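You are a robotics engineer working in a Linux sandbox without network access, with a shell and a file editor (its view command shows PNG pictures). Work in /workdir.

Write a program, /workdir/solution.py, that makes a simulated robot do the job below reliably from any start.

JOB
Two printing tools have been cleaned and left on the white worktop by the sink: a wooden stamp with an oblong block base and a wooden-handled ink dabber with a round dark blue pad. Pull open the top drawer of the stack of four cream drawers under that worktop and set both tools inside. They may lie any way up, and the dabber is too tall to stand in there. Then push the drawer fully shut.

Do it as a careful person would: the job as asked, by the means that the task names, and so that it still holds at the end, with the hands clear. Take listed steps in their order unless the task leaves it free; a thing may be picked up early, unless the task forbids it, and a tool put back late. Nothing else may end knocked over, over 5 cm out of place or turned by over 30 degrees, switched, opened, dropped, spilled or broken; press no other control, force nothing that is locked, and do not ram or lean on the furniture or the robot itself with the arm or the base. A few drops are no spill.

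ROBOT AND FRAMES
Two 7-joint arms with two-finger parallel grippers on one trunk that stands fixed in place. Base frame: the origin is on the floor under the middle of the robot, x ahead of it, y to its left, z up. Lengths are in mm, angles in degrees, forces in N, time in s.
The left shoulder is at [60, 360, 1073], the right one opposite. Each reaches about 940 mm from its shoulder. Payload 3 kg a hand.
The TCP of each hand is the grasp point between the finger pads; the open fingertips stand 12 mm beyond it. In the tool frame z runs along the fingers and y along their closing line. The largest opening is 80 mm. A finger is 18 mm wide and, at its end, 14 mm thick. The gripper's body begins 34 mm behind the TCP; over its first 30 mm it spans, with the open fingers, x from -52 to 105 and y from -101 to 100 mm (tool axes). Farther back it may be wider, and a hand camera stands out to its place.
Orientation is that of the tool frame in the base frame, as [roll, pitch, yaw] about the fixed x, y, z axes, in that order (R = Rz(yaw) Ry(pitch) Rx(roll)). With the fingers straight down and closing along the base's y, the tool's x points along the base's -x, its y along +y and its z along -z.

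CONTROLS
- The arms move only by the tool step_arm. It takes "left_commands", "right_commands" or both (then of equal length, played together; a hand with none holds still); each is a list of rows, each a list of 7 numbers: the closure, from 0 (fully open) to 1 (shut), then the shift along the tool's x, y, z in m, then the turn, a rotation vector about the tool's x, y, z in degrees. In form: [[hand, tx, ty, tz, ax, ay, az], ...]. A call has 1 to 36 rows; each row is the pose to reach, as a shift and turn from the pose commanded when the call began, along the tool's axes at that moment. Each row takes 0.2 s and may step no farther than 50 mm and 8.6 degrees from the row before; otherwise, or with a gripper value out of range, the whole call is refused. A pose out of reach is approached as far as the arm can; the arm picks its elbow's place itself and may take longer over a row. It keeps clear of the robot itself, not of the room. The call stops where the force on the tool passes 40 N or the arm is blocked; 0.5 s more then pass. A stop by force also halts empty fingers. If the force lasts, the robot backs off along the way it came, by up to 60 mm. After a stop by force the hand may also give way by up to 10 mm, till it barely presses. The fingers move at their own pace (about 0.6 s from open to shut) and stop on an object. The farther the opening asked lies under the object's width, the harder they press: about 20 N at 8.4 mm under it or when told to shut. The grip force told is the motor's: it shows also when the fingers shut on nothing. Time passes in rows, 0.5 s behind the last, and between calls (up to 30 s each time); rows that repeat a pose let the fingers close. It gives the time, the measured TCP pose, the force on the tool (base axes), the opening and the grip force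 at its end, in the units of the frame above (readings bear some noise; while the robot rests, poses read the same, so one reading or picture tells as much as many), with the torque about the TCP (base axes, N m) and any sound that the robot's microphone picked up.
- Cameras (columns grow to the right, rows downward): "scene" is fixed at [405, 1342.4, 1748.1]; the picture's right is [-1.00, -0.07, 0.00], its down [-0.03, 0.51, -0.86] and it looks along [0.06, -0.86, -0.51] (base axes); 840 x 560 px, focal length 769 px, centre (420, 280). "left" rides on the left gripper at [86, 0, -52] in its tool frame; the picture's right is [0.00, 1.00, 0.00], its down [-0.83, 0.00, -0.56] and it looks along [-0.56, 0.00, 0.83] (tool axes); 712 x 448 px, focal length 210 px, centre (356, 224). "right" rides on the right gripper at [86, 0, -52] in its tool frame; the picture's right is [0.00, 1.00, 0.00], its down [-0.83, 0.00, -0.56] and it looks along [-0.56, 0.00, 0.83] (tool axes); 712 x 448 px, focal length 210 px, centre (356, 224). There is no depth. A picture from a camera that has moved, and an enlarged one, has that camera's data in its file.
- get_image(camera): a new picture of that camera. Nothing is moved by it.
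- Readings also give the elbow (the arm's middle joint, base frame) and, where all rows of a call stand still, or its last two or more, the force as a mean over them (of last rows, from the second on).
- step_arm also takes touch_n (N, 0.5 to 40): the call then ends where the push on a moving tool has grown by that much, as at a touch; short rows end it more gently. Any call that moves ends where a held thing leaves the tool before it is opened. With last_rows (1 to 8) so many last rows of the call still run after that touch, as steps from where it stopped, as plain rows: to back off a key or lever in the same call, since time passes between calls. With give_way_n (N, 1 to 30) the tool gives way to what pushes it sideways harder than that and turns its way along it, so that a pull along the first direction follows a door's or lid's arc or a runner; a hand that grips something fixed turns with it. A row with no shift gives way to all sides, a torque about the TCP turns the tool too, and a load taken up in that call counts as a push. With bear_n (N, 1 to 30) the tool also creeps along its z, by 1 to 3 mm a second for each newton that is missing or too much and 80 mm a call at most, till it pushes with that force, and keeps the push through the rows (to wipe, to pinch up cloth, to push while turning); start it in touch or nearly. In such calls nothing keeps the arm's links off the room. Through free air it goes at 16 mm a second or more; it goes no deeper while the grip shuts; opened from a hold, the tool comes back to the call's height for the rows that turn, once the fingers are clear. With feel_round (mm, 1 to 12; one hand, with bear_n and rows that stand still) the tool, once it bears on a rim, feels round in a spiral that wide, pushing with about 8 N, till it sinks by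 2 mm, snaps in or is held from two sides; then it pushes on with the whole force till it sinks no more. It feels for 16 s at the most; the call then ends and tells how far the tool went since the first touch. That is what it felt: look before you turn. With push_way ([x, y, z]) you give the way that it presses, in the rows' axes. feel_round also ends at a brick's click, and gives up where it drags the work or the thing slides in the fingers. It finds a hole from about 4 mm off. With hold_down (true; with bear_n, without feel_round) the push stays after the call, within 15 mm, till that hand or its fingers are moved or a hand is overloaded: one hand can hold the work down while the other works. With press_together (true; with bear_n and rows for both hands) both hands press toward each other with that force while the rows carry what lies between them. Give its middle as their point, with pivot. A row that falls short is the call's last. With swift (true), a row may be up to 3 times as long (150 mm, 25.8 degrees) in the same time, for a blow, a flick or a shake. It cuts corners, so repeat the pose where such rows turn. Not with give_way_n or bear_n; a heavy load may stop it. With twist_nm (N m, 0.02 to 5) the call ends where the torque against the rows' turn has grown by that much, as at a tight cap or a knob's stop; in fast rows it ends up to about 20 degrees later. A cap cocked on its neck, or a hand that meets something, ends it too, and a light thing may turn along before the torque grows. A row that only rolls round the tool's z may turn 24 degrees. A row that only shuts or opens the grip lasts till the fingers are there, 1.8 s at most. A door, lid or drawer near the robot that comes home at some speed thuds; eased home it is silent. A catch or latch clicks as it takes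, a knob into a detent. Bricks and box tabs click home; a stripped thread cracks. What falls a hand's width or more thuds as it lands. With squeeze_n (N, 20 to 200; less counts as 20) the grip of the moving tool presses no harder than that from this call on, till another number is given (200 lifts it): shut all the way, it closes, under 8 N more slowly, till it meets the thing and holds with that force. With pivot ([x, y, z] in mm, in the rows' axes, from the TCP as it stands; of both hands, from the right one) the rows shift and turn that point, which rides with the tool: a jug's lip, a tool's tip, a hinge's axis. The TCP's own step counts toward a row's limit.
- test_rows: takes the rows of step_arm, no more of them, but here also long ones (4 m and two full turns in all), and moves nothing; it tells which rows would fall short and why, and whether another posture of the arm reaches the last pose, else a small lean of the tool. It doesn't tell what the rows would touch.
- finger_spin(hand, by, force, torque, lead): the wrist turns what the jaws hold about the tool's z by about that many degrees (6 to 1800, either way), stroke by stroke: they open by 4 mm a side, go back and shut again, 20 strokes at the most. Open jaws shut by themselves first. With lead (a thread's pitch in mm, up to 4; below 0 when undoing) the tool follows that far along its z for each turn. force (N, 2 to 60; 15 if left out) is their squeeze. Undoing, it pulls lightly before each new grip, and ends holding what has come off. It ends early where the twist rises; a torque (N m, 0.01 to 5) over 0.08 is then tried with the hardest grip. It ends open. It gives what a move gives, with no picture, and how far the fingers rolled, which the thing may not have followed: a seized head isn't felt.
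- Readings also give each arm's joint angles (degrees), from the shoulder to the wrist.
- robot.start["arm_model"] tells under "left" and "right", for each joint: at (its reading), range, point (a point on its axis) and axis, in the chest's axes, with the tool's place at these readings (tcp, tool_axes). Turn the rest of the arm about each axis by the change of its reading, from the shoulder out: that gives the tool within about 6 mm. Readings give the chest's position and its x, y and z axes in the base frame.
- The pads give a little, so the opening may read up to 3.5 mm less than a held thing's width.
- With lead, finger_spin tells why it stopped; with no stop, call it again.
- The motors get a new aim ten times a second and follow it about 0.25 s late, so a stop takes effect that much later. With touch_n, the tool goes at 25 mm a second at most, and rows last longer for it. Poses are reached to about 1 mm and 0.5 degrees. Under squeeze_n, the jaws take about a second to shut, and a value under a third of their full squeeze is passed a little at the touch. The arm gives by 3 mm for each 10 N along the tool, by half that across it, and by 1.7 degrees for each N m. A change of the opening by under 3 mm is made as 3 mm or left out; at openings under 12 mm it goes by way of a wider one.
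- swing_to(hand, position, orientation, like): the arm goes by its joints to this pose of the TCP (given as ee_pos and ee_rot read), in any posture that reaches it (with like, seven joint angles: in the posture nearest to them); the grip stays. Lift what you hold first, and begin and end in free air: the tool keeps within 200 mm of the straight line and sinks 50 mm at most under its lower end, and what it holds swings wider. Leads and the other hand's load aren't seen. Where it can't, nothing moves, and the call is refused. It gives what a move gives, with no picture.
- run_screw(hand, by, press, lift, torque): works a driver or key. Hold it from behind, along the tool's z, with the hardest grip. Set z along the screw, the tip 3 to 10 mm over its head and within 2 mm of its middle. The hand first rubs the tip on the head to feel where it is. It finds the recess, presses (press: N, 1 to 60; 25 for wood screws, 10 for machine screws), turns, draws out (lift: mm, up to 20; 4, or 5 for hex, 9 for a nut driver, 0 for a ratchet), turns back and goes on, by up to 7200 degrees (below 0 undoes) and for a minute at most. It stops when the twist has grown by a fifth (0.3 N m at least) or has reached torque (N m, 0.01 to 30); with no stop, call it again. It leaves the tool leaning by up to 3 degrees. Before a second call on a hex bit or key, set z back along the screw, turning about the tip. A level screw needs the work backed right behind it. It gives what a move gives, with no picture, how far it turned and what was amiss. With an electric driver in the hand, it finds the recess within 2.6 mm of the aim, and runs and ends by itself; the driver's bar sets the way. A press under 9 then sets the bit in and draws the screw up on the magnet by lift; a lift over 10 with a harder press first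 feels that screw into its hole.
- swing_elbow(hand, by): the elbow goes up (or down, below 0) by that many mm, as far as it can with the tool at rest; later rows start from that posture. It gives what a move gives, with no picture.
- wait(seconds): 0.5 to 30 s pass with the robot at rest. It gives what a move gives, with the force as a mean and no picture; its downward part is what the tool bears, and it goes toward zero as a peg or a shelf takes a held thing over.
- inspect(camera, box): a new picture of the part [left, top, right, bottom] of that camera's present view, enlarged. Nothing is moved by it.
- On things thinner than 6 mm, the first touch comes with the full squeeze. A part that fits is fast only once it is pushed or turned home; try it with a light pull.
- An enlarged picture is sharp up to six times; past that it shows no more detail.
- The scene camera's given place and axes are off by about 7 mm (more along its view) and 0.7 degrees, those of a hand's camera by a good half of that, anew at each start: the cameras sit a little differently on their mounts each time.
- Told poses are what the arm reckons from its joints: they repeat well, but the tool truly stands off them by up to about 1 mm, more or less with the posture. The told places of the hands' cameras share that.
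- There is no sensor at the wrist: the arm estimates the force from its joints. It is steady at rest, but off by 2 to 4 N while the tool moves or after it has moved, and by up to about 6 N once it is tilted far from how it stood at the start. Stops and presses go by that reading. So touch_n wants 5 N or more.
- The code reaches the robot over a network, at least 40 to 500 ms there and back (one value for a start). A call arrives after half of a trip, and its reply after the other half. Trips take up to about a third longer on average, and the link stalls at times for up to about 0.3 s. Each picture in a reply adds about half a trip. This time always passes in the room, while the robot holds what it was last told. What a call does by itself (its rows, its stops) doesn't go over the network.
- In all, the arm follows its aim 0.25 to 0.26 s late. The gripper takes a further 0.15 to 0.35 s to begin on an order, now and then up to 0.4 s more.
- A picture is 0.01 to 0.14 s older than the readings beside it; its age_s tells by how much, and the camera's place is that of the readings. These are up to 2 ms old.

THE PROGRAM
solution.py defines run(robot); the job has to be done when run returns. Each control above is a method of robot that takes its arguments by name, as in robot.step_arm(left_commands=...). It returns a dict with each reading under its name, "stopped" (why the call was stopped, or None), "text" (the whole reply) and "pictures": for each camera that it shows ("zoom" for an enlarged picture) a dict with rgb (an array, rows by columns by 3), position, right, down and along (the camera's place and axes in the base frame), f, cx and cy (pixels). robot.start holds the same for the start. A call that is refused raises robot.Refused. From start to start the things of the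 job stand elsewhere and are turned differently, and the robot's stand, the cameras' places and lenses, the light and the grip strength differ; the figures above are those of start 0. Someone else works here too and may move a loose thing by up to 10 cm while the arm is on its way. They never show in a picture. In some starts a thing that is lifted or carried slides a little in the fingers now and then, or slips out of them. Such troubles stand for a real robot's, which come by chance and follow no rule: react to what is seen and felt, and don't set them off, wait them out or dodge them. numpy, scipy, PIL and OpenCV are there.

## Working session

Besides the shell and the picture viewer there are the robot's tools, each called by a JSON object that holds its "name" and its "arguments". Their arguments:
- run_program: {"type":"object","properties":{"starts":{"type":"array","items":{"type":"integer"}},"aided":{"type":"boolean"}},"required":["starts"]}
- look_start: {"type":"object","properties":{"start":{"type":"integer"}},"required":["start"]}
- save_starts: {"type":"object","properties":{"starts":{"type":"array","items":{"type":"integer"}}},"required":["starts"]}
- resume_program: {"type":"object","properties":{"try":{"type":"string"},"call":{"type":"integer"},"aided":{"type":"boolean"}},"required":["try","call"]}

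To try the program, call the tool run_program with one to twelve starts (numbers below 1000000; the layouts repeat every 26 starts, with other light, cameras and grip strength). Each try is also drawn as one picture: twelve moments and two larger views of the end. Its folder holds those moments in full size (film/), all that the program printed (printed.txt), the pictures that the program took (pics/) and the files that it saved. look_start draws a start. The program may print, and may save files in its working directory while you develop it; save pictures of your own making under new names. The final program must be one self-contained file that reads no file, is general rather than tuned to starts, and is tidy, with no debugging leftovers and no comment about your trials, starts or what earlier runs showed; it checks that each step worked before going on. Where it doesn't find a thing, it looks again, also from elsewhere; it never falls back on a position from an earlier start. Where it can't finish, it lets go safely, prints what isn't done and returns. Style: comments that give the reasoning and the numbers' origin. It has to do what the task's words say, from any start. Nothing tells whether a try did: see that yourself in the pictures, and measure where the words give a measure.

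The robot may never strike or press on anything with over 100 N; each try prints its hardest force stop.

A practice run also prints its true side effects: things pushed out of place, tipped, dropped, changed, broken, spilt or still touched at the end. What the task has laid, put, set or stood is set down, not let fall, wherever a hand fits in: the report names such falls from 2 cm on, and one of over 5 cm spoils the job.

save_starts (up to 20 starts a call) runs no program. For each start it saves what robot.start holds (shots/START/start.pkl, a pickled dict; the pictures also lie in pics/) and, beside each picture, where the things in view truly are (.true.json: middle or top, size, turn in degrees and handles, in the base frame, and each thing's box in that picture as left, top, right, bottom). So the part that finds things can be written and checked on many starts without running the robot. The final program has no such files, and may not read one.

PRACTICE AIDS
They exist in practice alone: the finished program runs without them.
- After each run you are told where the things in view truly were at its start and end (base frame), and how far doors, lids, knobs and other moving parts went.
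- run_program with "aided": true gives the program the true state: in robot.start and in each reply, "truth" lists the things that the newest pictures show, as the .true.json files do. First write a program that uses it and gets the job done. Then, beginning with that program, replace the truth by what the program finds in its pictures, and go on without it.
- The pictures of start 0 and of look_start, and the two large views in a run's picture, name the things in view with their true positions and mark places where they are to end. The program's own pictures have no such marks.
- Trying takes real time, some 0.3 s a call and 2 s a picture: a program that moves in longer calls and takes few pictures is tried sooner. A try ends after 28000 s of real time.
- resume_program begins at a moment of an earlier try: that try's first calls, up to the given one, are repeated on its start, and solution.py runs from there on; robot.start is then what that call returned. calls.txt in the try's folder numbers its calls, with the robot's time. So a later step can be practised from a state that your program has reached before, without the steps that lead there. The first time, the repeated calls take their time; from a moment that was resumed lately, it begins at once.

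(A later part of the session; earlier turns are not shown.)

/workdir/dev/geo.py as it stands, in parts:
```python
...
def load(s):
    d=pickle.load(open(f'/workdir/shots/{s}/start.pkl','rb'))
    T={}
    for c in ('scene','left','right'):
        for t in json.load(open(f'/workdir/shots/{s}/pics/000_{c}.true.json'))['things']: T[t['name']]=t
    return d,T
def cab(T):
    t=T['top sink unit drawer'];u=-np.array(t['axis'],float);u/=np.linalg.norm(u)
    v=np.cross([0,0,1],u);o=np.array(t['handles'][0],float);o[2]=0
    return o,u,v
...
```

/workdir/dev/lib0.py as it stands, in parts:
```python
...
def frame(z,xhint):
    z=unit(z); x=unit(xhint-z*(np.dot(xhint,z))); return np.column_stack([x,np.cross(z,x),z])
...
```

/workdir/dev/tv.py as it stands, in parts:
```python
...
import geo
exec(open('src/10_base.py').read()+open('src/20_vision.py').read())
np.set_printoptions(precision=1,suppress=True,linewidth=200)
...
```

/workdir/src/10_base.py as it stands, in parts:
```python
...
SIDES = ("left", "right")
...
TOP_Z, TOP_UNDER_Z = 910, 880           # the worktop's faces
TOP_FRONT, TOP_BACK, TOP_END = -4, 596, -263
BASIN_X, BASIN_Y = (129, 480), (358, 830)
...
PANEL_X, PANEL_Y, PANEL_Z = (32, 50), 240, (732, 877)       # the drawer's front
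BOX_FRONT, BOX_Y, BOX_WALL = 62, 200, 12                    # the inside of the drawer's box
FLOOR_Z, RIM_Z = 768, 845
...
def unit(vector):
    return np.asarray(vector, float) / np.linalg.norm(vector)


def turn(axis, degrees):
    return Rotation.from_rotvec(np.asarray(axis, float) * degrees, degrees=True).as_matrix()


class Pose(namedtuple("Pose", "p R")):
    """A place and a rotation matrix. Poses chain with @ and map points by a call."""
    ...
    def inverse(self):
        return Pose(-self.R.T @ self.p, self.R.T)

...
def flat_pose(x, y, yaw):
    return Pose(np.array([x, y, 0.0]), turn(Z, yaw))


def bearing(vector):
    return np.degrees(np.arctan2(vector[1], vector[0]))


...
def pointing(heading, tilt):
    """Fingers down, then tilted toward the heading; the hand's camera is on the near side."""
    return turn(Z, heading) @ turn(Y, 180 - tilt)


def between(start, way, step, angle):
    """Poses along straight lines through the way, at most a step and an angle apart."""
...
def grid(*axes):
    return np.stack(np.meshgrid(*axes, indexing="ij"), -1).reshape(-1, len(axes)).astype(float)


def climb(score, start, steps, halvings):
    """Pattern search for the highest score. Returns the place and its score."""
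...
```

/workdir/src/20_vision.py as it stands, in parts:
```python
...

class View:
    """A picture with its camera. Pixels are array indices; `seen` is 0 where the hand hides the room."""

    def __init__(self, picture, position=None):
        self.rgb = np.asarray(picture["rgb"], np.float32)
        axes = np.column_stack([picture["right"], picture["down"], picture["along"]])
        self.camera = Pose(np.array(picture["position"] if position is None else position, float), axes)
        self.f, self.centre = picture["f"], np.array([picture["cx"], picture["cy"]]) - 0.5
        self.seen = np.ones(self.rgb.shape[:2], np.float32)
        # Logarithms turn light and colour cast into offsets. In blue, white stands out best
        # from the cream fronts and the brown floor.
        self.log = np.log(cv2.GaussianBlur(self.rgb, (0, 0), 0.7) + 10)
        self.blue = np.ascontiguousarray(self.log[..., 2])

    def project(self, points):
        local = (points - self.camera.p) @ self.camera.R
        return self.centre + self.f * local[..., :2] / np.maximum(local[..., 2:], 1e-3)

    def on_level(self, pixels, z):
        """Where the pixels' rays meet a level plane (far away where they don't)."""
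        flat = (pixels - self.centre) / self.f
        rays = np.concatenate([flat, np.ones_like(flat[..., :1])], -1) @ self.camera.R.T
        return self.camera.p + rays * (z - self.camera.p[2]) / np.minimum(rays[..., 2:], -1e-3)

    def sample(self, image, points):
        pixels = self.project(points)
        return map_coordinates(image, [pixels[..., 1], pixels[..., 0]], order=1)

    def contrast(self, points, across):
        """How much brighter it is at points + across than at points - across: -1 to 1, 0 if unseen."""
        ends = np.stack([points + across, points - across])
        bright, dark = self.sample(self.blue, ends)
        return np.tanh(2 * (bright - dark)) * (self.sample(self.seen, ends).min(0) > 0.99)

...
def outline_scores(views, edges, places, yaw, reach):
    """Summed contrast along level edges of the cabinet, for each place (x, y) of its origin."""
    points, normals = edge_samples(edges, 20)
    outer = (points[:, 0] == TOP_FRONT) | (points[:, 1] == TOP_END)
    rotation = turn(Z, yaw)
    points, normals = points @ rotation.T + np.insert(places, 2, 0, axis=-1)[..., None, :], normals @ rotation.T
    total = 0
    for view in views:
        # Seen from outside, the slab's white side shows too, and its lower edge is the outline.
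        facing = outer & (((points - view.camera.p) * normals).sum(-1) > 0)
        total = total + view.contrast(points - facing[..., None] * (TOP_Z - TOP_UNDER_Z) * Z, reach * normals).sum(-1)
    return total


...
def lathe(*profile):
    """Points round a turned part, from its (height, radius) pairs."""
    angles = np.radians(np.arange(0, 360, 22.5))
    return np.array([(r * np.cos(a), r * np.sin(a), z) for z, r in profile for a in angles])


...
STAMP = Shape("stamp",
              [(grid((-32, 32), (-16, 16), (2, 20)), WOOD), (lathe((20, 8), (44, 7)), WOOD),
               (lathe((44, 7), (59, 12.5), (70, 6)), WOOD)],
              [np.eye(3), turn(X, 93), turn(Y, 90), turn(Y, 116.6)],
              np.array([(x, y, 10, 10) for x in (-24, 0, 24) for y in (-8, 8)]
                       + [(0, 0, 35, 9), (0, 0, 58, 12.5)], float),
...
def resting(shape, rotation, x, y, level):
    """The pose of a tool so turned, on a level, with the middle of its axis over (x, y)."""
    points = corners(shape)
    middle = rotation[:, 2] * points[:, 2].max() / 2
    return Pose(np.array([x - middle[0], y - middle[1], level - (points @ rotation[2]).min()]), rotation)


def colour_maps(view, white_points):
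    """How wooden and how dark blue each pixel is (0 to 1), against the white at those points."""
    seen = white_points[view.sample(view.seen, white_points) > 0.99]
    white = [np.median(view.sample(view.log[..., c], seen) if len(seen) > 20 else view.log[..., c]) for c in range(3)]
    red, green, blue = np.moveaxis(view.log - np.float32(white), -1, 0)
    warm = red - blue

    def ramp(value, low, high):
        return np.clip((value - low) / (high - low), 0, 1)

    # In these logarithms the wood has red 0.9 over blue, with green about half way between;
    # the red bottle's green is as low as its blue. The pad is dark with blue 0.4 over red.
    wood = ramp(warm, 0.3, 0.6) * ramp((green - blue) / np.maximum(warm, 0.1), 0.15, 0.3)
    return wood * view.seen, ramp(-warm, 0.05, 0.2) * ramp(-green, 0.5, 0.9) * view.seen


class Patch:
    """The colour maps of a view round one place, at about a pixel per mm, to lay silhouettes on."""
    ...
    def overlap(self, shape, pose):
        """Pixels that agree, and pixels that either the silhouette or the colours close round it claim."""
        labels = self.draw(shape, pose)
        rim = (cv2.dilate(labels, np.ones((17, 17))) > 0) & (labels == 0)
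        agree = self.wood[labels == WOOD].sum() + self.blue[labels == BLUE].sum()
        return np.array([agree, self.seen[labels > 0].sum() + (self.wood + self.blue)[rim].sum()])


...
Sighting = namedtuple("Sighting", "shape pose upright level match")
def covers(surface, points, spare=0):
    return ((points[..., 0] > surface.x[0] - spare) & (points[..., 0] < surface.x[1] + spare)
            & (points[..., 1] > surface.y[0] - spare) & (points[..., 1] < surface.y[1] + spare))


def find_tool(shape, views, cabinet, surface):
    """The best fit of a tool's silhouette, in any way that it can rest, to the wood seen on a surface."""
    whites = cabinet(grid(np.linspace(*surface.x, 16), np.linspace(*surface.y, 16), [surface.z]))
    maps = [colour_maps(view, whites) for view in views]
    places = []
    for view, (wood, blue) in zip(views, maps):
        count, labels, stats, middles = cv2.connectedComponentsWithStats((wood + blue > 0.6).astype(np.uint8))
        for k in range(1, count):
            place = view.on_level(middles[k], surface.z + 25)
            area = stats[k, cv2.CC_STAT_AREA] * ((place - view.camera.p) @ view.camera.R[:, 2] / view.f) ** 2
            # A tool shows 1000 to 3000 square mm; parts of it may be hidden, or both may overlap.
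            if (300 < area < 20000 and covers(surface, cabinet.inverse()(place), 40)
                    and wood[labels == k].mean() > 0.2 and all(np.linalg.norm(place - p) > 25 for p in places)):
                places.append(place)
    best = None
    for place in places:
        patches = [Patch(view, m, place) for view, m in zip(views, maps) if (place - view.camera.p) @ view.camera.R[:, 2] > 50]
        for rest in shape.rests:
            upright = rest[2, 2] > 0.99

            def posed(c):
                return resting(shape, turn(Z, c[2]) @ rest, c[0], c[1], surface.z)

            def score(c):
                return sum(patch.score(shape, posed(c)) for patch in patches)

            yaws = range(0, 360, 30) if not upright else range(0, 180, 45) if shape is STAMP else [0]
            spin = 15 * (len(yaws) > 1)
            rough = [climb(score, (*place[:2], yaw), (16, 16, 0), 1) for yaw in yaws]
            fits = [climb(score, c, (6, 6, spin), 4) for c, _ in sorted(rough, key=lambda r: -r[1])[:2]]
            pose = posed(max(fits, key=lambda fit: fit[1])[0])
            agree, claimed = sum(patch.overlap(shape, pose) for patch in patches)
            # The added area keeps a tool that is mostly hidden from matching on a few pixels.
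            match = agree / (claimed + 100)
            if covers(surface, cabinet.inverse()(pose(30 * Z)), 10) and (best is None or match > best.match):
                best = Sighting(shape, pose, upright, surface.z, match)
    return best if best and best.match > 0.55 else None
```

```bash
cd /workdir; python - <<'E'
p='src/20_vision.py';s=open(p).read()
s=s.replace('''class View:
''','''def ramp(value, low, high):
    return np.clip((value - low) / (high - low), 0, 1)


class View:
''')
s=s.replace('''        self.blue = np.ascontiguousarray(self.log[..., 2])
''','''        self.blue = np.ascontiguousarray(self.log[..., 2])
        # Worktop and walls are the coolest quarter of any picture; cream is 0.16 warmer.
        warm = self.log[..., 0] - self.blue
        self.white = 1 - ramp(warm - np.percentile(warm, 25), 0.06, 0.13)
''')
s=s.replace('''    warm = red - blue

    def ramp(value, low, high):
        return np.clip((value - low) / (high - low), 0, 1)

''','''    warm = red - blue
''')
s=s.replace('''        # Seen from outside, the slab's white side shows too, and its lower edge is the outline.
        facing = outer & (((points - view.camera.p) * normals).sum(-1) > 0)
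        total = total + view.contrast(points - facing[..., None] * (TOP_Z - TOP_UNDER_Z) * Z, reach * normals).sum(-1)
''','''        # Seen from outside, the slab's shaded side shows too, so both of its edges count.
        facing = outer & (((points - view.camera.p) * normals).sum(-1) > 0)
        lower = points - facing[..., None] * (TOP_Z - TOP_UNDER_Z) * Z
        step = (view.contrast(points, reach * normals) + view.contrast(lower, reach * normals)) / 2
        # The cabinet's foot is a long edge as well, but it has no white beside it.
        total = total + (step * view.sample(view.white, points + 2 * reach * normals)).sum(-1)
''')
old=s[s.index('def find_tool'):]
new='''def find_tool(shape, views, cabinet, surface):
    """The best fit of a tool's silhouette, in any way that it can rest, to the colours seen on a surface."""
    whites = cabinet(grid(np.linspace(*surface.x, 16), np.linspace(*surface.y, 16), [surface.z]))
    maps = [colour_maps(view, whites) for view in views]
    blobs = []
    for view, (wood, blue) in zip(views, maps):
        mask = cv2.morphologyEx((wood + blue > 0.5).astype(np.uint8), cv2.MORPH_CLOSE, np.ones((5, 5)))
        count, labels, stats, middles = cv2.connectedComponentsWithStats(mask)
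        for k in range(1, count):
            # The blob's middle may be on a tool's foot, half way up or on its knob.
            places = [view.on_level(middles[k], surface.z + height) for height in (30, 10, 55)]
            area = stats[k, cv2.CC_STAT_AREA] * ((places[0] - view.camera.p) @ view.camera.R[:, 2] / view.f) ** 2
            # A tool shows 1000 to 3000 square mm; parts of it may be hidden, or both may overlap.
            if (300 < area < 20000 and covers(surface, cabinet.inverse()(places[0]), 60)
                    and wood[labels == k].mean() > 0.2 and all(np.linalg.norm(places[0] - b[0]) > 25 for b in blobs)):
                blobs.append(places)
    best = None
    for places in blobs:
        patches = [Patch(view, m, places[0]) for view, m in zip(views, maps) if (places[0] - view.camera.p) @ view.camera.R[:, 2] > 50]
        for rest in shape.rests:
            upright = rest[2, 2] > 0.99

            def posed(c):
                return resting(shape, turn(Z, c[2]) @ rest, c[0], c[1], surface.z)

            def score(c):
                return sum(patch.score(shape, posed(c)) for patch in patches)

            yaws = range(0, 360, 30) if not upright else range(0, 180, 45) if shape is STAMP else [0]
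            spin = 15 * (len(yaws) > 1)
            rough = [climb(score, (*place[:2], yaw), (16, 16, 0), 1) for yaw in yaws for place in places[:3 if upright else 1]]
            fits = [climb(score, c, (6, 6, spin), 4) for c, _ in sorted(rough, key=lambda r: -r[1])[:2]]
            pose = posed(max(fits, key=lambda fit: fit[1])[0])
            agree, claimed = sum(patch.overlap(shape, pose) for patch in patches)
            # The added area keeps a tool that is mostly hidden from matching on a few pixels.
            match = agree / (claimed + 100)
            if covers(surface, cabinet.inverse()(pose(30 * Z)), 10) and (best is None or match > best.match):
                best = Sighting(shape, pose, upright, surface.z, match)
    return best if best and best.match > 0.5 else None

'''
s=s.replace(old,new)
open(p,'w').write(s)
E
(python dev/tv.py $(seq 0 19) > dev/o1.txt 2>&1 &  python dev/tv.py $(seq 20 39) > dev/o2.txt 2>&1; wait); cat dev/o1.txt dev/o2.txt
```

```text
0 cab [-0.5 -1.4] 0.00 sc [41, 33, 29] | ink dabber [ 3.2 -2.2] up True m 0.68 | stamp [ 3.1 -0.6] up True m 0.80 yaw -4 t 0.2 3.5 1.3
1 cab [ 0.7 -2.7] 0.00 sc [48, 41, 41] | ink dabber [-2.  -1.4] up True m 0.66 | stamp [12.1  1.2] up False m 0.57 yaw -12 t 0.2 4.1 1.5
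2 cab [ 1.5 -0.6] -0.05 sc [29, 36, 33] | ink dabber [-0.8 -0.5] up True m 0.68 | stamp [ 2.2 -2.1] up True m 0.72 yaw -6 t 0.2 3.9 2.0
3 cab [ 1.2 -1. ] 0.00 sc [42, 41, 33] | ink dabber [ 0.2 -1.3] up True m 0.75 | stamp [ 1.5 -1. ] up True m 0.76 yaw 5 t 0.2 4.1 1.9
4 cab [-0.1  1.5] -0.10 sc [38, 40, 32] | ink dabber [-0.7  0.7] up True m 0.74 | stamp [-0.7  1.2] up True m 0.81 yaw -2 t 0.2 3.8 1.3
5 cab [ 0.6 -1. ] 0.35 sc [48, 42, 30] | ink dabber [-0.2 -1. ] up True m 0.74 | stamp [-2.6  0.9] up True m 0.84 yaw 1 t 0.2 4.0 2.3
6 cab [-0.1  1.9] 0.10 sc [48, 40, 26] | ink dabber [-1.3  1.2] up True m 0.78 | stamp [0.6 0.5] up True m 0.80 yaw 6 t 0.2 4.1 1.3
7 cab [ 2. -5.] 0.40 sc [58, 47, 34] | ink dabber [3.6 0.6] up True m 0.70 | stamp [ 3.7 -1.2] up True m 0.80 yaw -3 t 0.2 3.9 2.2
8 cab [ 3.  -2.1] 0.25 sc [44, 45, 29] | ink dabber [0.8 0.5] up True m 0.73 | stamp [ 3. -1.] up True m 0.84 yaw -1 t 0.2 3.7 2.0
9 cab [1.8 1.1] 0.10 sc [57, 43, 34] | ink dabber [3.6 0.7] up True m 0.68 | stamp [3.1 3.7] up True m 0.75 yaw 7 t 0.2 4.3 1.4
10 cab [-0.1  2.1] 0.15 sc [42, 35, 17] | ink dabber [-1.1  2.4] up True m 0.55 | stamp [-1.1  1.2] up True m 0.81 yaw 3 t 0.2 4.0 1.5
11 cab [ 1.6 -8.6] 0.00 sc [69, 19, 39] | ink dabber [0.1 0.6] up True m 0.70 | stamp [ 3.4 -0.1] up True m 0.76 yaw -5 t 0.2 4.6 1.6
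12 cab [-1.3 -4.6] 0.05 sc [44, 40, 37] | ink dabber [-3.6 -1.2] up True m 0.74 | stamp [-3.3 -1.7] up True m 0.81 yaw -0 t 0.1 3.8 1.9
13 cab [ 4.9 -1.3] 0.05 sc [61, 44, 22] | ink dabber [ 3.8 -0.9] up True m 0.64 | stamp [9.1 2.5] up True m 0.68 yaw 1 t 0.2 4.3 1.5
14 cab [-1.6  0.1] 0.05 sc [56, 25, 42] | ink dabber [0.1 1.7] up True m 0.71 | stamp [0.1 2.9] up True m 0.76 yaw -1 t 0.2 4.2 1.2
15 cab [-0.4 -1.3] 0.10 sc [68, 14, 25] | ink dabber [0.4 3.1] up True m 0.64 | stamp [1.1 2. ] up True m 0.71 yaw 6 t 0.1 3.8 1.8
16 cab [ 0.5 -5.2] 0.25 sc [58, 39, 37] | ink dabber [-2.8  0.4] up True m 0.69 | stamp [ 2.4 -5.2] up True m 0.76 yaw 8 t 0.2 3.4 1.2
17 cab [ 2.4 -1.2] 0.20 sc [48, 42, 33] | ink dabber [1.9 2.2] up True m 0.68 | stamp [0.9 2.3] up True m 0.75 yaw 4 t 0.1 3.8 1.8
18 cab [1.5 3.9] 0.15 sc [62, 17, 29] | ink dabber [0.4 1.8] up True m 0.77 | stamp [2.  0.8] up True m 0.75 yaw 1 t 0.2 3.9 1.2
19 cab [ 1.2 -1. ] 0.65 sc [35, 43, 30] | ink dabber [-0.4  3.8] up True m 0.70 | stamp [-1.4  3.3] up True m 0.78 yaw 2 t 0.2 3.9 1.1
[0.94, -1.32, 0.13] [1.49, 2.85, 0.17]
20 cab [ 2.6 -0.1] 0.20 sc [72, 16, 30] | ink dabber [-2.7 -1.7] up True m 0.66 | stamp [ 0.3 -0.2] up True m 0.63 yaw 6 t 0.2 4.3 1.3
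21 cab [1.  1.6] -0.10 sc [39, 46, 38] | ink dabber [0.9 1.6] up True m 0.66 | stamp [0.5 3.4] up True m 0.72 yaw 4 t 0.2 3.8 2.0
22 cab [ 0.5 -3.5] 0.25 sc [47, 31, 27] | ink dabber [ 1.3 -1.4] up True m 0.72 | stamp [ 1.3 -1.9] up True m 0.64 yaw 2 t 0.2 4.0 2.8
23 cab [ 2.  -3.6] 0.20 sc [47, 39, 36] | ink dabber [ 3.9 -1.7] up True m 0.68 | stamp [5.2 2.1] up True m 0.75 yaw 3 t 0.2 4.0 2.5
24 cab [ 4.5 -1.3] -0.15 sc [16, 34, 20] | ink dabber [-3.2 -3.3] up True m 0.74 | stamp [ 0.7 -2.8] up True m 0.80 yaw 3 t 0.2 3.8 2.2
25 cab [ 2.5 -2.8] 0.40 sc [33, 15, 15] | ink dabber [5.9 1.5] up True m 0.72 | stamp [2.8 2.2] up True m 0.76 yaw -4 t 0.2 3.6 1.4
26 cab [-0.2 -1. ] 0.50 sc [36, 21, 25] | ink dabber [  4.6 -10.2] up True m 0.66 | stamp [-0.1 -5.1] up True m 0.73 yaw -5 t 0.2 3.5 1.4
27 cab [ 1.8 -2.3] 0.25 sc [40, 43, 22] | ink dabber [ 0.2 -1.4] up True m 0.77 | stamp [4.5 2.2] up True m 0.78 yaw -1 t 0.2 3.8 2.6
28 cab [ 1.2 -2.8] 0.40 sc [36, 42, 18] | ink dabber [5.1 0.9] up True m 0.70 | stamp [2.2 1. ] up True m 0.76 yaw -3 t 0.2 4.1 1.2
29 cab [ 0. -3.] -0.10 sc [48, 41, 18] | ink dabber [-0.9 -1.4] up True m 0.72 | stamp [ 1.4 -1.6] up True m 0.70 yaw 2 t 0.2 4.2 1.5
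30 cab [ 0.6 -3.5] 0.15 sc [29, 40, 23] | ink dabber [-0.4 -1.9] up True m 0.77 | stamp [ 1.4 -2.2] up True m 0.84 yaw 0 t 0.2 3.9 2.1
31 cab [ 2.1 -2.4] 0.05 sc [34, 39, 23] | ink dabber [0.9 0.6] up True m 0.71 | stamp [ 2.7 -0.2] up True m 0.72 yaw -4 t 0.2 4.1 2.9
32 cab [-1.6  0.5] 0.05 sc [55, 41, 29] | ink dabber [-1.6  0.3] up True m 0.77 | stamp [-0.  -0.6] up True m 0.79 yaw 2 t 0.2 4.0 1.3
33 cab [0.1 1.7] 0.10 sc [33, 37, 23] | ink dabber [5.3 2.8] up True m 0.65 | stamp [3.7 2.6] up True m 0.76 yaw 1 t 0.2 4.1 1.6
34 cab [-2.  -1.4] 0.30 sc [54, 40, 33] | ink dabber [-2.5  0.8] up True m 0.72 | stamp [-3.1  0.5] up True m 0.77 yaw -1 t 0.2 3.4 1.8
35 cab [-3.5  2.4] -0.40 sc [48, 43, 25] | ink dabber [-2.7 -0.2] up True m 0.62 | stamp [1.4 2.2] up True m 0.72 yaw 3 t 0.2 3.3 1.7
36 cab [ 2.9 -3. ] 0.25 sc [33, 40, 18] | ink dabber [ 1.1 -0.3] up True m 0.73 | stamp [ 1.2 -0.8] up True m 0.81 yaw -1 t 0.2 3.6 1.9
37 cab [ 2.  -1.9] 0.10 sc [58, 26, 35] | ink dabber [ 0.1 -1.7] up True m 0.65 | stamp [ 2.3 -1.5] up True m 0.68 yaw -1 t 0.2 3.7 2.1
38 cab [2.8 0.9] 0.15 sc [49, 41, 37] | ink dabber [2.1 1.8] up True m 0.72 | stamp [1.5 1. ] up True m 0.79 yaw -2 t 0.2 3.6 1.3
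39 cab [-1.1 -3.8] 0.10 sc [51, 36, 30] | ink dabber [-0.7 -1.2] up True m 0.71 | stamp [ 0.4 -0.9] up True m 0.76 yaw -1 t 0.2 3.4 2.0
[0.9, -1.46, 0.13] [1.89, 1.92, 0.21]
```

```bash
cd /workdir; tail -3 runs/008_start10/printed.txt | cut -c1-2500; grep -h "NOTE" runs/*/printed.txt | grep -v "joints allow" | sort | uniq -c | cut -c1-420; python - <<'E'
import pickle
d=pickle.load(open('/workdir/runs/008_start10/see_state.pkl','rb'))
print([k for k in d]); print(d['text'])
E
```

```text
 left 28.0 [520.1, 230.0, 1130.3] F [-0.9, 0.7, -0.3] gap 80.1 q [-4, -14, 18, 125, 5, 69, 101]
{'position': array([ 519.6, -213.7, 1198.2]), 'right': array([-1.0e+00,  3.1e-03, -7.0e-04]), 'down': array([-4.00e-04,  9.92e-02,  9.95e-01]), 'along': array([ 0.0032,  0.995 , -0.0992]), 'f': 391.2, 'cx': 337.3, 'cy': 102.7, 'age_s': 0.022, 'rgb': (448, 712, 3)} 1.87 times; it has an f, cx and cy of its own
{'stopped': None, 'text': "left hand would fall short: row 3 (row 3: the arm would meet the robot's body; short by 314.0 mm and 0.0 degrees; another posture of the arm reaches the last pose)", 'left hand would fall short': "row 3 (row 3: the arm would meet the robot's body; short by 314.0 mm and 0.0 degrees; another posture of the arm reaches the last pose)", 'truth': [{'name': 'top sink unit drawer', 'centre': [738.0, 73.0, 788.0], 'handles': [[502.0, 73.0, 805.0]], 'moves': 'slides', 'axis': [-1.0, 0.0, 0.0], 'now': 0.0, 'shut_open': [0.0, 455.0]}, {'name': 'thank you stamp', 'centre': [529.0, -7.0, 945.0], 'size': [64.0, 32.0, 70.0], 'yaw': 57.0, 'tilt': 0, 'foot_top_z': [910.0, 980.0]}, {'name': 'ink dabber', 'centre': [551.0, -93.0, 957.0], 'size': [48.0, 48.0, 95.0], 'yaw': 71.0, 'tilt': 0, 'foot_top_z': [910.0, 1005.0]}], 'pictures': {}}
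      1     NOTE left hand out of reach, approached as far as the arm can: row 1 (row 1: joint 2, 5 at its end (1 is at the shoulder); short by 22.0 mm and 1.0 degrees)
      1     NOTE left hand out of reach, approached as far as the arm can: row 7 (row 7: joint 5 at its end (1 is at the shoulder); short by 15.0 mm and 0.0 degrees)
      2     NOTE stopped in row 1 (left hand): the force on the tool changed by as much as was asked; the commanded pose now lies on the row's line, as far along as the tool got
['stopped', 'text', 'time_s', 'left_ee_pos', 'left_ee_rot', 'left_force', 'left_torque', 'left_finger_gap', 'left_gripper_force', 'left_joint angles', 'left_elbow', 'right_ee_pos', 'right_ee_rot', 'right_force', 'right_torque', 'right_finger_gap', 'right_gripper_force', 'right_joint angles', 'right_elbow', "right joints allow a turn about the tool's z of", 'chest position', 'chest axes', 'truth', 'pictures']
time_s: 23.9
left_ee_pos: [519.5, 230.6, 1129.8]
left_ee_rot: [-179.8, -0.1, -179.9]
left_force: [0.2, 0.4, -1.3]
left_torque: [0.01, 0.12, -0.2]
left_finger_gap: 80.1
left_gripper_force: 0.1
left_joint angles: [5.4, -14.5, 9.4, 125.5, 2.7, 68.8, 13.6]
left_elbow: [59.1, 347.0, 1399.0]
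right_ee_pos: [520.2, -120.1, 1230.6]
right_ee_rot: [-179.7, 50.0, -89.9]
right_force: [-0.7, -0.6, -0.8]
right_torque: [-0.11, -0.1, -0.06]
right_finger_gap: 80.1
right_gripper_force: 0.1
right_joint angles: [35.5, -17.6, -19.3, 123.6, 47.2, 64.9, -91.6]
right_elbow: [58.0, -395.0, 1397.9]
right joints allow a turn about the tool's z of: [210.0, -120.0]
chest position: [-0.1, 0.0, 1073.2]
chest axes: [[1.0, 0.0, 0.0001], [0.0, 1.0, -0.0001], [-0.0001, 0.0001, 1.0]]
```

```bash
cd /workdir; sed -i 's/TOP_FRONT, TOP_BACK, TOP_END = -4, 596, -263/TOP_FRONT, TOP_BACK, TOP_END = -3, 596, -262/' src/10_base.py
cat > src/30_model.py <<'E'
# ------------------------------------------------------------------- the arms and the room

def stuffed(x, y, z, radius):
    """Balls (x, y, z, radius) that fill a box given by its ranges."""
    axes = [np.linspace(min(r) + radius, max(r) - radius, int(np.ceil(np.ptp(r) / radius / 2))) for r in (x, y, z)]
    return np.insert(grid(*axes), 3, radius, axis=1)


def moved(pose, balls):
    return np.column_stack([pose(balls[:, :3]), balls[:, 3]])


# The hand in its tool frame, measured with the other hand's camera: body, plug, camera,
# camera stalk, flange and the last link. The left finger is given as when shut.
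HAND = np.vstack([stuffed((-21, 21), (-102, 102), (-64, -34), 9), stuffed((-31, 31), (-102, 102), (-108, -64), 14),
                  stuffed((-56, -30), (-17, 17), (-86, -47), 9), stuffed((84, 114), (-17, 17), (-83, -47), 9),
                  np.linspace((40, 0, -93, 10), (80, 0, -76, 10), 3),
                  np.insert(lathe((-120, 35))[::2], 3, 13, axis=1), np.linspace((0, 0, -160, 50), (0, 0, -255, 52), 4)])
FINGER = np.vstack([stuffed((-9, 9), (0, 14), (-8, 12), 5), stuffed((-12, 12), (5, 29), (-34, -8), 8)])


class Arm:
    """One arm's kinematics, from the model that the robot tells."""

    def __init__(self, start, side):
        model = start["arm_model"][side]
        chest = Pose(np.array(start["chest position"]), np.array(start["chest axes"]).T)
        self.at, (self.low, self.high) = np.array(model["at"]), np.array(model["range"]).T
        self.points = chest(model["point"])
        self.axes = np.array([chest.R @ unit(axis) for axis in model["axis"]])
        self.crosses = np.array([np.cross(np.eye(3), axis) for axis in self.axes])
        self.tool = chest @ Pose(np.array(model["tcp"]), Rotation.from_matrix(np.array(model["tool_axes"]).T).as_matrix())

    def chain(self, joints):
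        """The tool's pose, and a point on each joint's axis with that axis."""
        angles = np.radians(joints - self.at)[:, None, None]
        turns = np.eye(3) + np.sin(angles) * self.crosses + (1 - np.cos(angles)) * self.crosses @ self.crosses
        shift, rotation, points, axes = np.zeros(3), np.eye(3), [], []
        for point, axis, own in zip(self.points, self.axes, turns):
            points.append(rotation @ point + shift)
            axes.append(rotation @ axis)
            rotation = rotation @ own
            shift = points[-1] - rotation @ point
        return Pose(shift, rotation) @ self.tool, np.array(points), np.array(axes)

    def solve(self, pose, joints):
        """Joint angles for a pose, by damped least squares from the given ones; None if out of reach."""
        for _ in range(30):
            tool, points, axes = self.chain(joints)
            # 300 mm weigh as much as a radian.
            error = np.r_[(pose.p - tool.p) / 300, Rotation.from_matrix(pose.R @ tool.R.T).as_rotvec()]
            if np.abs(error).max() < 0.004:
                return joints
            jacobian = np.vstack([np.cross(axes, tool.p - points).T / 300, axes.T])
            step = np.degrees(jacobian.T @ np.linalg.solve(jacobian @ jacobian.T + 0.003 * np.eye(6), error))
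            joints = np.clip(joints + step * min(1, 20 / np.abs(step).max()), self.low + 3, self.high - 3)
        return None

    def slack(self, joints):
        """Degrees to the nearest joint's end; the elbow's counts from where the arm is straight."""
        return min(*(joints - self.low), *(self.high - joints), joints[3] - 27)

    def balls(self, joints, gap):
        """Balls that fill the arm and the hand, from the upper arm on."""
        tool, points, axes = self.chain(joints)
        shoulder, upper, elbow, wrist = points[1:5]
        links = [(shoulder + (upper - shoulder) * k, 75) for k in (0.6, 1)]
        links += [(elbow + (wrist - elbow) * k, 70) for k in (0.2, 0.4)]
        links += [(elbow + (wrist - elbow) * k, 80) for k in (0.6, 0.75)]
        links += [(elbow + 45 * s * axes[3], 70) for s in (-1, 1)] + [(wrist + 50 * s * axes[5], 60) for s in (-1, 0, 1)]
        finger = FINGER + (0, gap / 2, 0, 0)
        return np.vstack([[(*p, r) for p, r in links], moved(tool, np.vstack([HAND, finger, finger * (1, -1, 1, 1)]))])


def box_clearance(balls, boxes):
    """The least distance from the balls to boxes that are given by their x, y and z ranges."""
    outside = np.maximum(np.maximum(boxes[:, :, 0] - balls[:, None, :3], balls[:, None, :3] - boxes[:, :, 1]), 0)
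    return (np.sqrt((outside ** 2).sum(-1)).min(1) - balls[:, 3]).min()


# The robot's own platform, arm bases and mast (base frame).
TRUNK = np.array([((-180, 160), (-495, 495), (0, 740)), ((-60, 150), (275, 445), (740, 1040)),
                  ((-60, 150), (-445, -275), (740, 1040)), ((-200, -120), (-40, 40), (740, 2000))], float)
# Cabinet frame: the worktop, the cabinet, its lower bars, its doors' bars, the back wall, the
# side wall, the rail on it, the strip along the back where bottle and tap stand.
FURNITURE = np.array([((TOP_FRONT, TOP_BACK), (TOP_END, 2000), (TOP_UNDER_Z, TOP_Z)),
                      ((PANEL_X[1], TOP_BACK), (TOP_END, 2000), (0, TOP_UNDER_Z)),
                      ((-6, PANEL_X[1]), (TOP_END, 2000), (0, PANEL_Z[0] - 60)),
                      ((-6, PANEL_X[1]), (PANEL_Y + 30, 2000), (0, TOP_UNDER_Z)),
                      ((TOP_BACK, 2000), (-2000, 2000), (0, 3000)), ((-150, 2000), (-2000, -560), (0, 3000)),
                      ((-120, 320), (-560, -480), (900, 1000)), ((450, TOP_BACK), (TOP_END, 2000), (TOP_Z, 1150))], float)


def drawer_boxes(opening):
    """The drawer's front and the box's floor, front wall and side walls, pulled out that far."""
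    outer, length = BOX_Y + BOX_WALL, (PANEL_X[1], 560)
    boxes = np.array([(PANEL_X, (-PANEL_Y, PANEL_Y), PANEL_Z), (length, (-outer, outer), (PANEL_Z[0], FLOOR_Z)),
                      ((PANEL_X[1], BOX_FRONT), (-outer, outer), (FLOOR_Z, RIM_Z)),
                      (length, (-outer, -BOX_Y), (FLOOR_Z, RIM_Z)), (length, (BOX_Y, outer), (FLOOR_Z, RIM_Z))], float)
    boxes[:, 0] -= opening
    return boxes


class Room:
    """What a moving arm has to keep off: the trunk, the furniture, and balls for all else."""

    def __init__(self, cabinet, opening, things):
        self.inward, self.things = cabinet.inverse(), things
        self.boxes = np.vstack([FURNITURE, drawer_boxes(opening)])

    def clearance(self, balls):
        loose = cdist(balls[:, :3], self.things[:, :3]) - balls[:, 3:] - self.things[:, 3]
        return min(box_clearance(balls, TRUNK), box_clearance(moved(self.inward, balls), self.boxes), loose.min())


class Trial:
    """A motion tried on the model. `merit` is its narrowest margin, counting a mm of clearance
    like a degree to a joint's end; it is negative once the motion has failed."""
    AMPLE = 15

    def __init__(self, arm, joints):
        self.arm, self.joints, self.merit = arm, joints, self.AMPLE

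    def visit(self, joints, room, gap):
        if joints is None:
            self.merit = -1
        else:
            self.joints = joints
            self.merit = min(self.merit, self.arm.slack(joints) - 3, room.clearance(self.arm.balls(joints, gap)))
        return self.merit > 0

    def line(self, way, room, gap, load=None):
        """Straight lines through the poses; the load is balls in the tool frame."""
        for pose in between(self.arm.chain(self.joints)[0], way, 25, 10):
            if self.merit <= 0 or not self.visit(self.arm.solve(pose, self.joints), room, gap):
                break
            if load is not None:
                self.merit = min(self.merit, 3 * room.clearance(moved(pose, load)))
        return self

    def swing(self, joints, room, gap):
        """All joints at once, as swing_to moves them."""
        for between_joints in np.linspace(self.joints, joints, 16)[1:]:
            if self.merit <= 0 or not self.visit(between_joints, room, gap):
                break
        return self


E
cat > dev/tm.py <<'E'
import sys,time; sys.path.insert(0,'dev')
import geo
exec(open('src/10_base.py').read()+open('src/20_vision.py').read()+open('src/30_model.py').read())
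np.set_printoptions(precision=1,suppress=True,linewidth=200)
if __name__=='__main__':
    d,T=geo.load(0);v=View(d['pictures']['scene']);im=np.ascontiguousarray(v.rgb[...,::-1].astype(np.uint8));im=cv2.resize(im,None,fx=1.6,fy=1.6)
    for h in SIDES:
        a=Arm(d,h);q=np.array(d[h+'_joint angles']);B=a.balls(q,80);print(len(B))
        for b in B:
            x,y=v.project(b[:3])*1.6;r=b[3]*v.f/((b[:3]-v.camera.p)@v.camera.R[:,2])*1.6
            cv2.circle(im,(int(x),int(y)),int(r),(0,0,255) if h=='left' else (255,0,0),1)
    o,u,vv=geo.cab(T);C=flat_pose(o[0],o[1],bearing(u))
    for F,boxes in ((flat_pose(0,0,0),TRUNK),(C,FURNITURE[[0,5,6,7]])):
        for b in boxes:
            b=b.copy();b[1]=np.clip(b[1],-600,500);b[0]=np.clip(b[0],-600,600);P=F(grid(*b))
            for i in range(8):
                for k in (1,2,4):
                    if not i&k: cv2.line(im,*[tuple((v.project(P[j])*1.6).astype(int).tolist()) for j in (i,i|k)],(0,200,0),1)
    cv2.imwrite('dev/a.png',im)
    room=Room(C,0,Arm(d,'left').balls(np.array(d['left_joint angles']),80))
    t=time.time();tr=Trial(a,q).line([Pose(np.array([330,-330,1280.]),pointing(0,0))],room,80);print(tr.merit,tr.joints,time.time()-t)
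E
python dev/tm.py
```

```text
198
198
15 [ 13.7 -48.8  -4.  129.4  -3.   99.3  10.6] 0.009230375289916992
```

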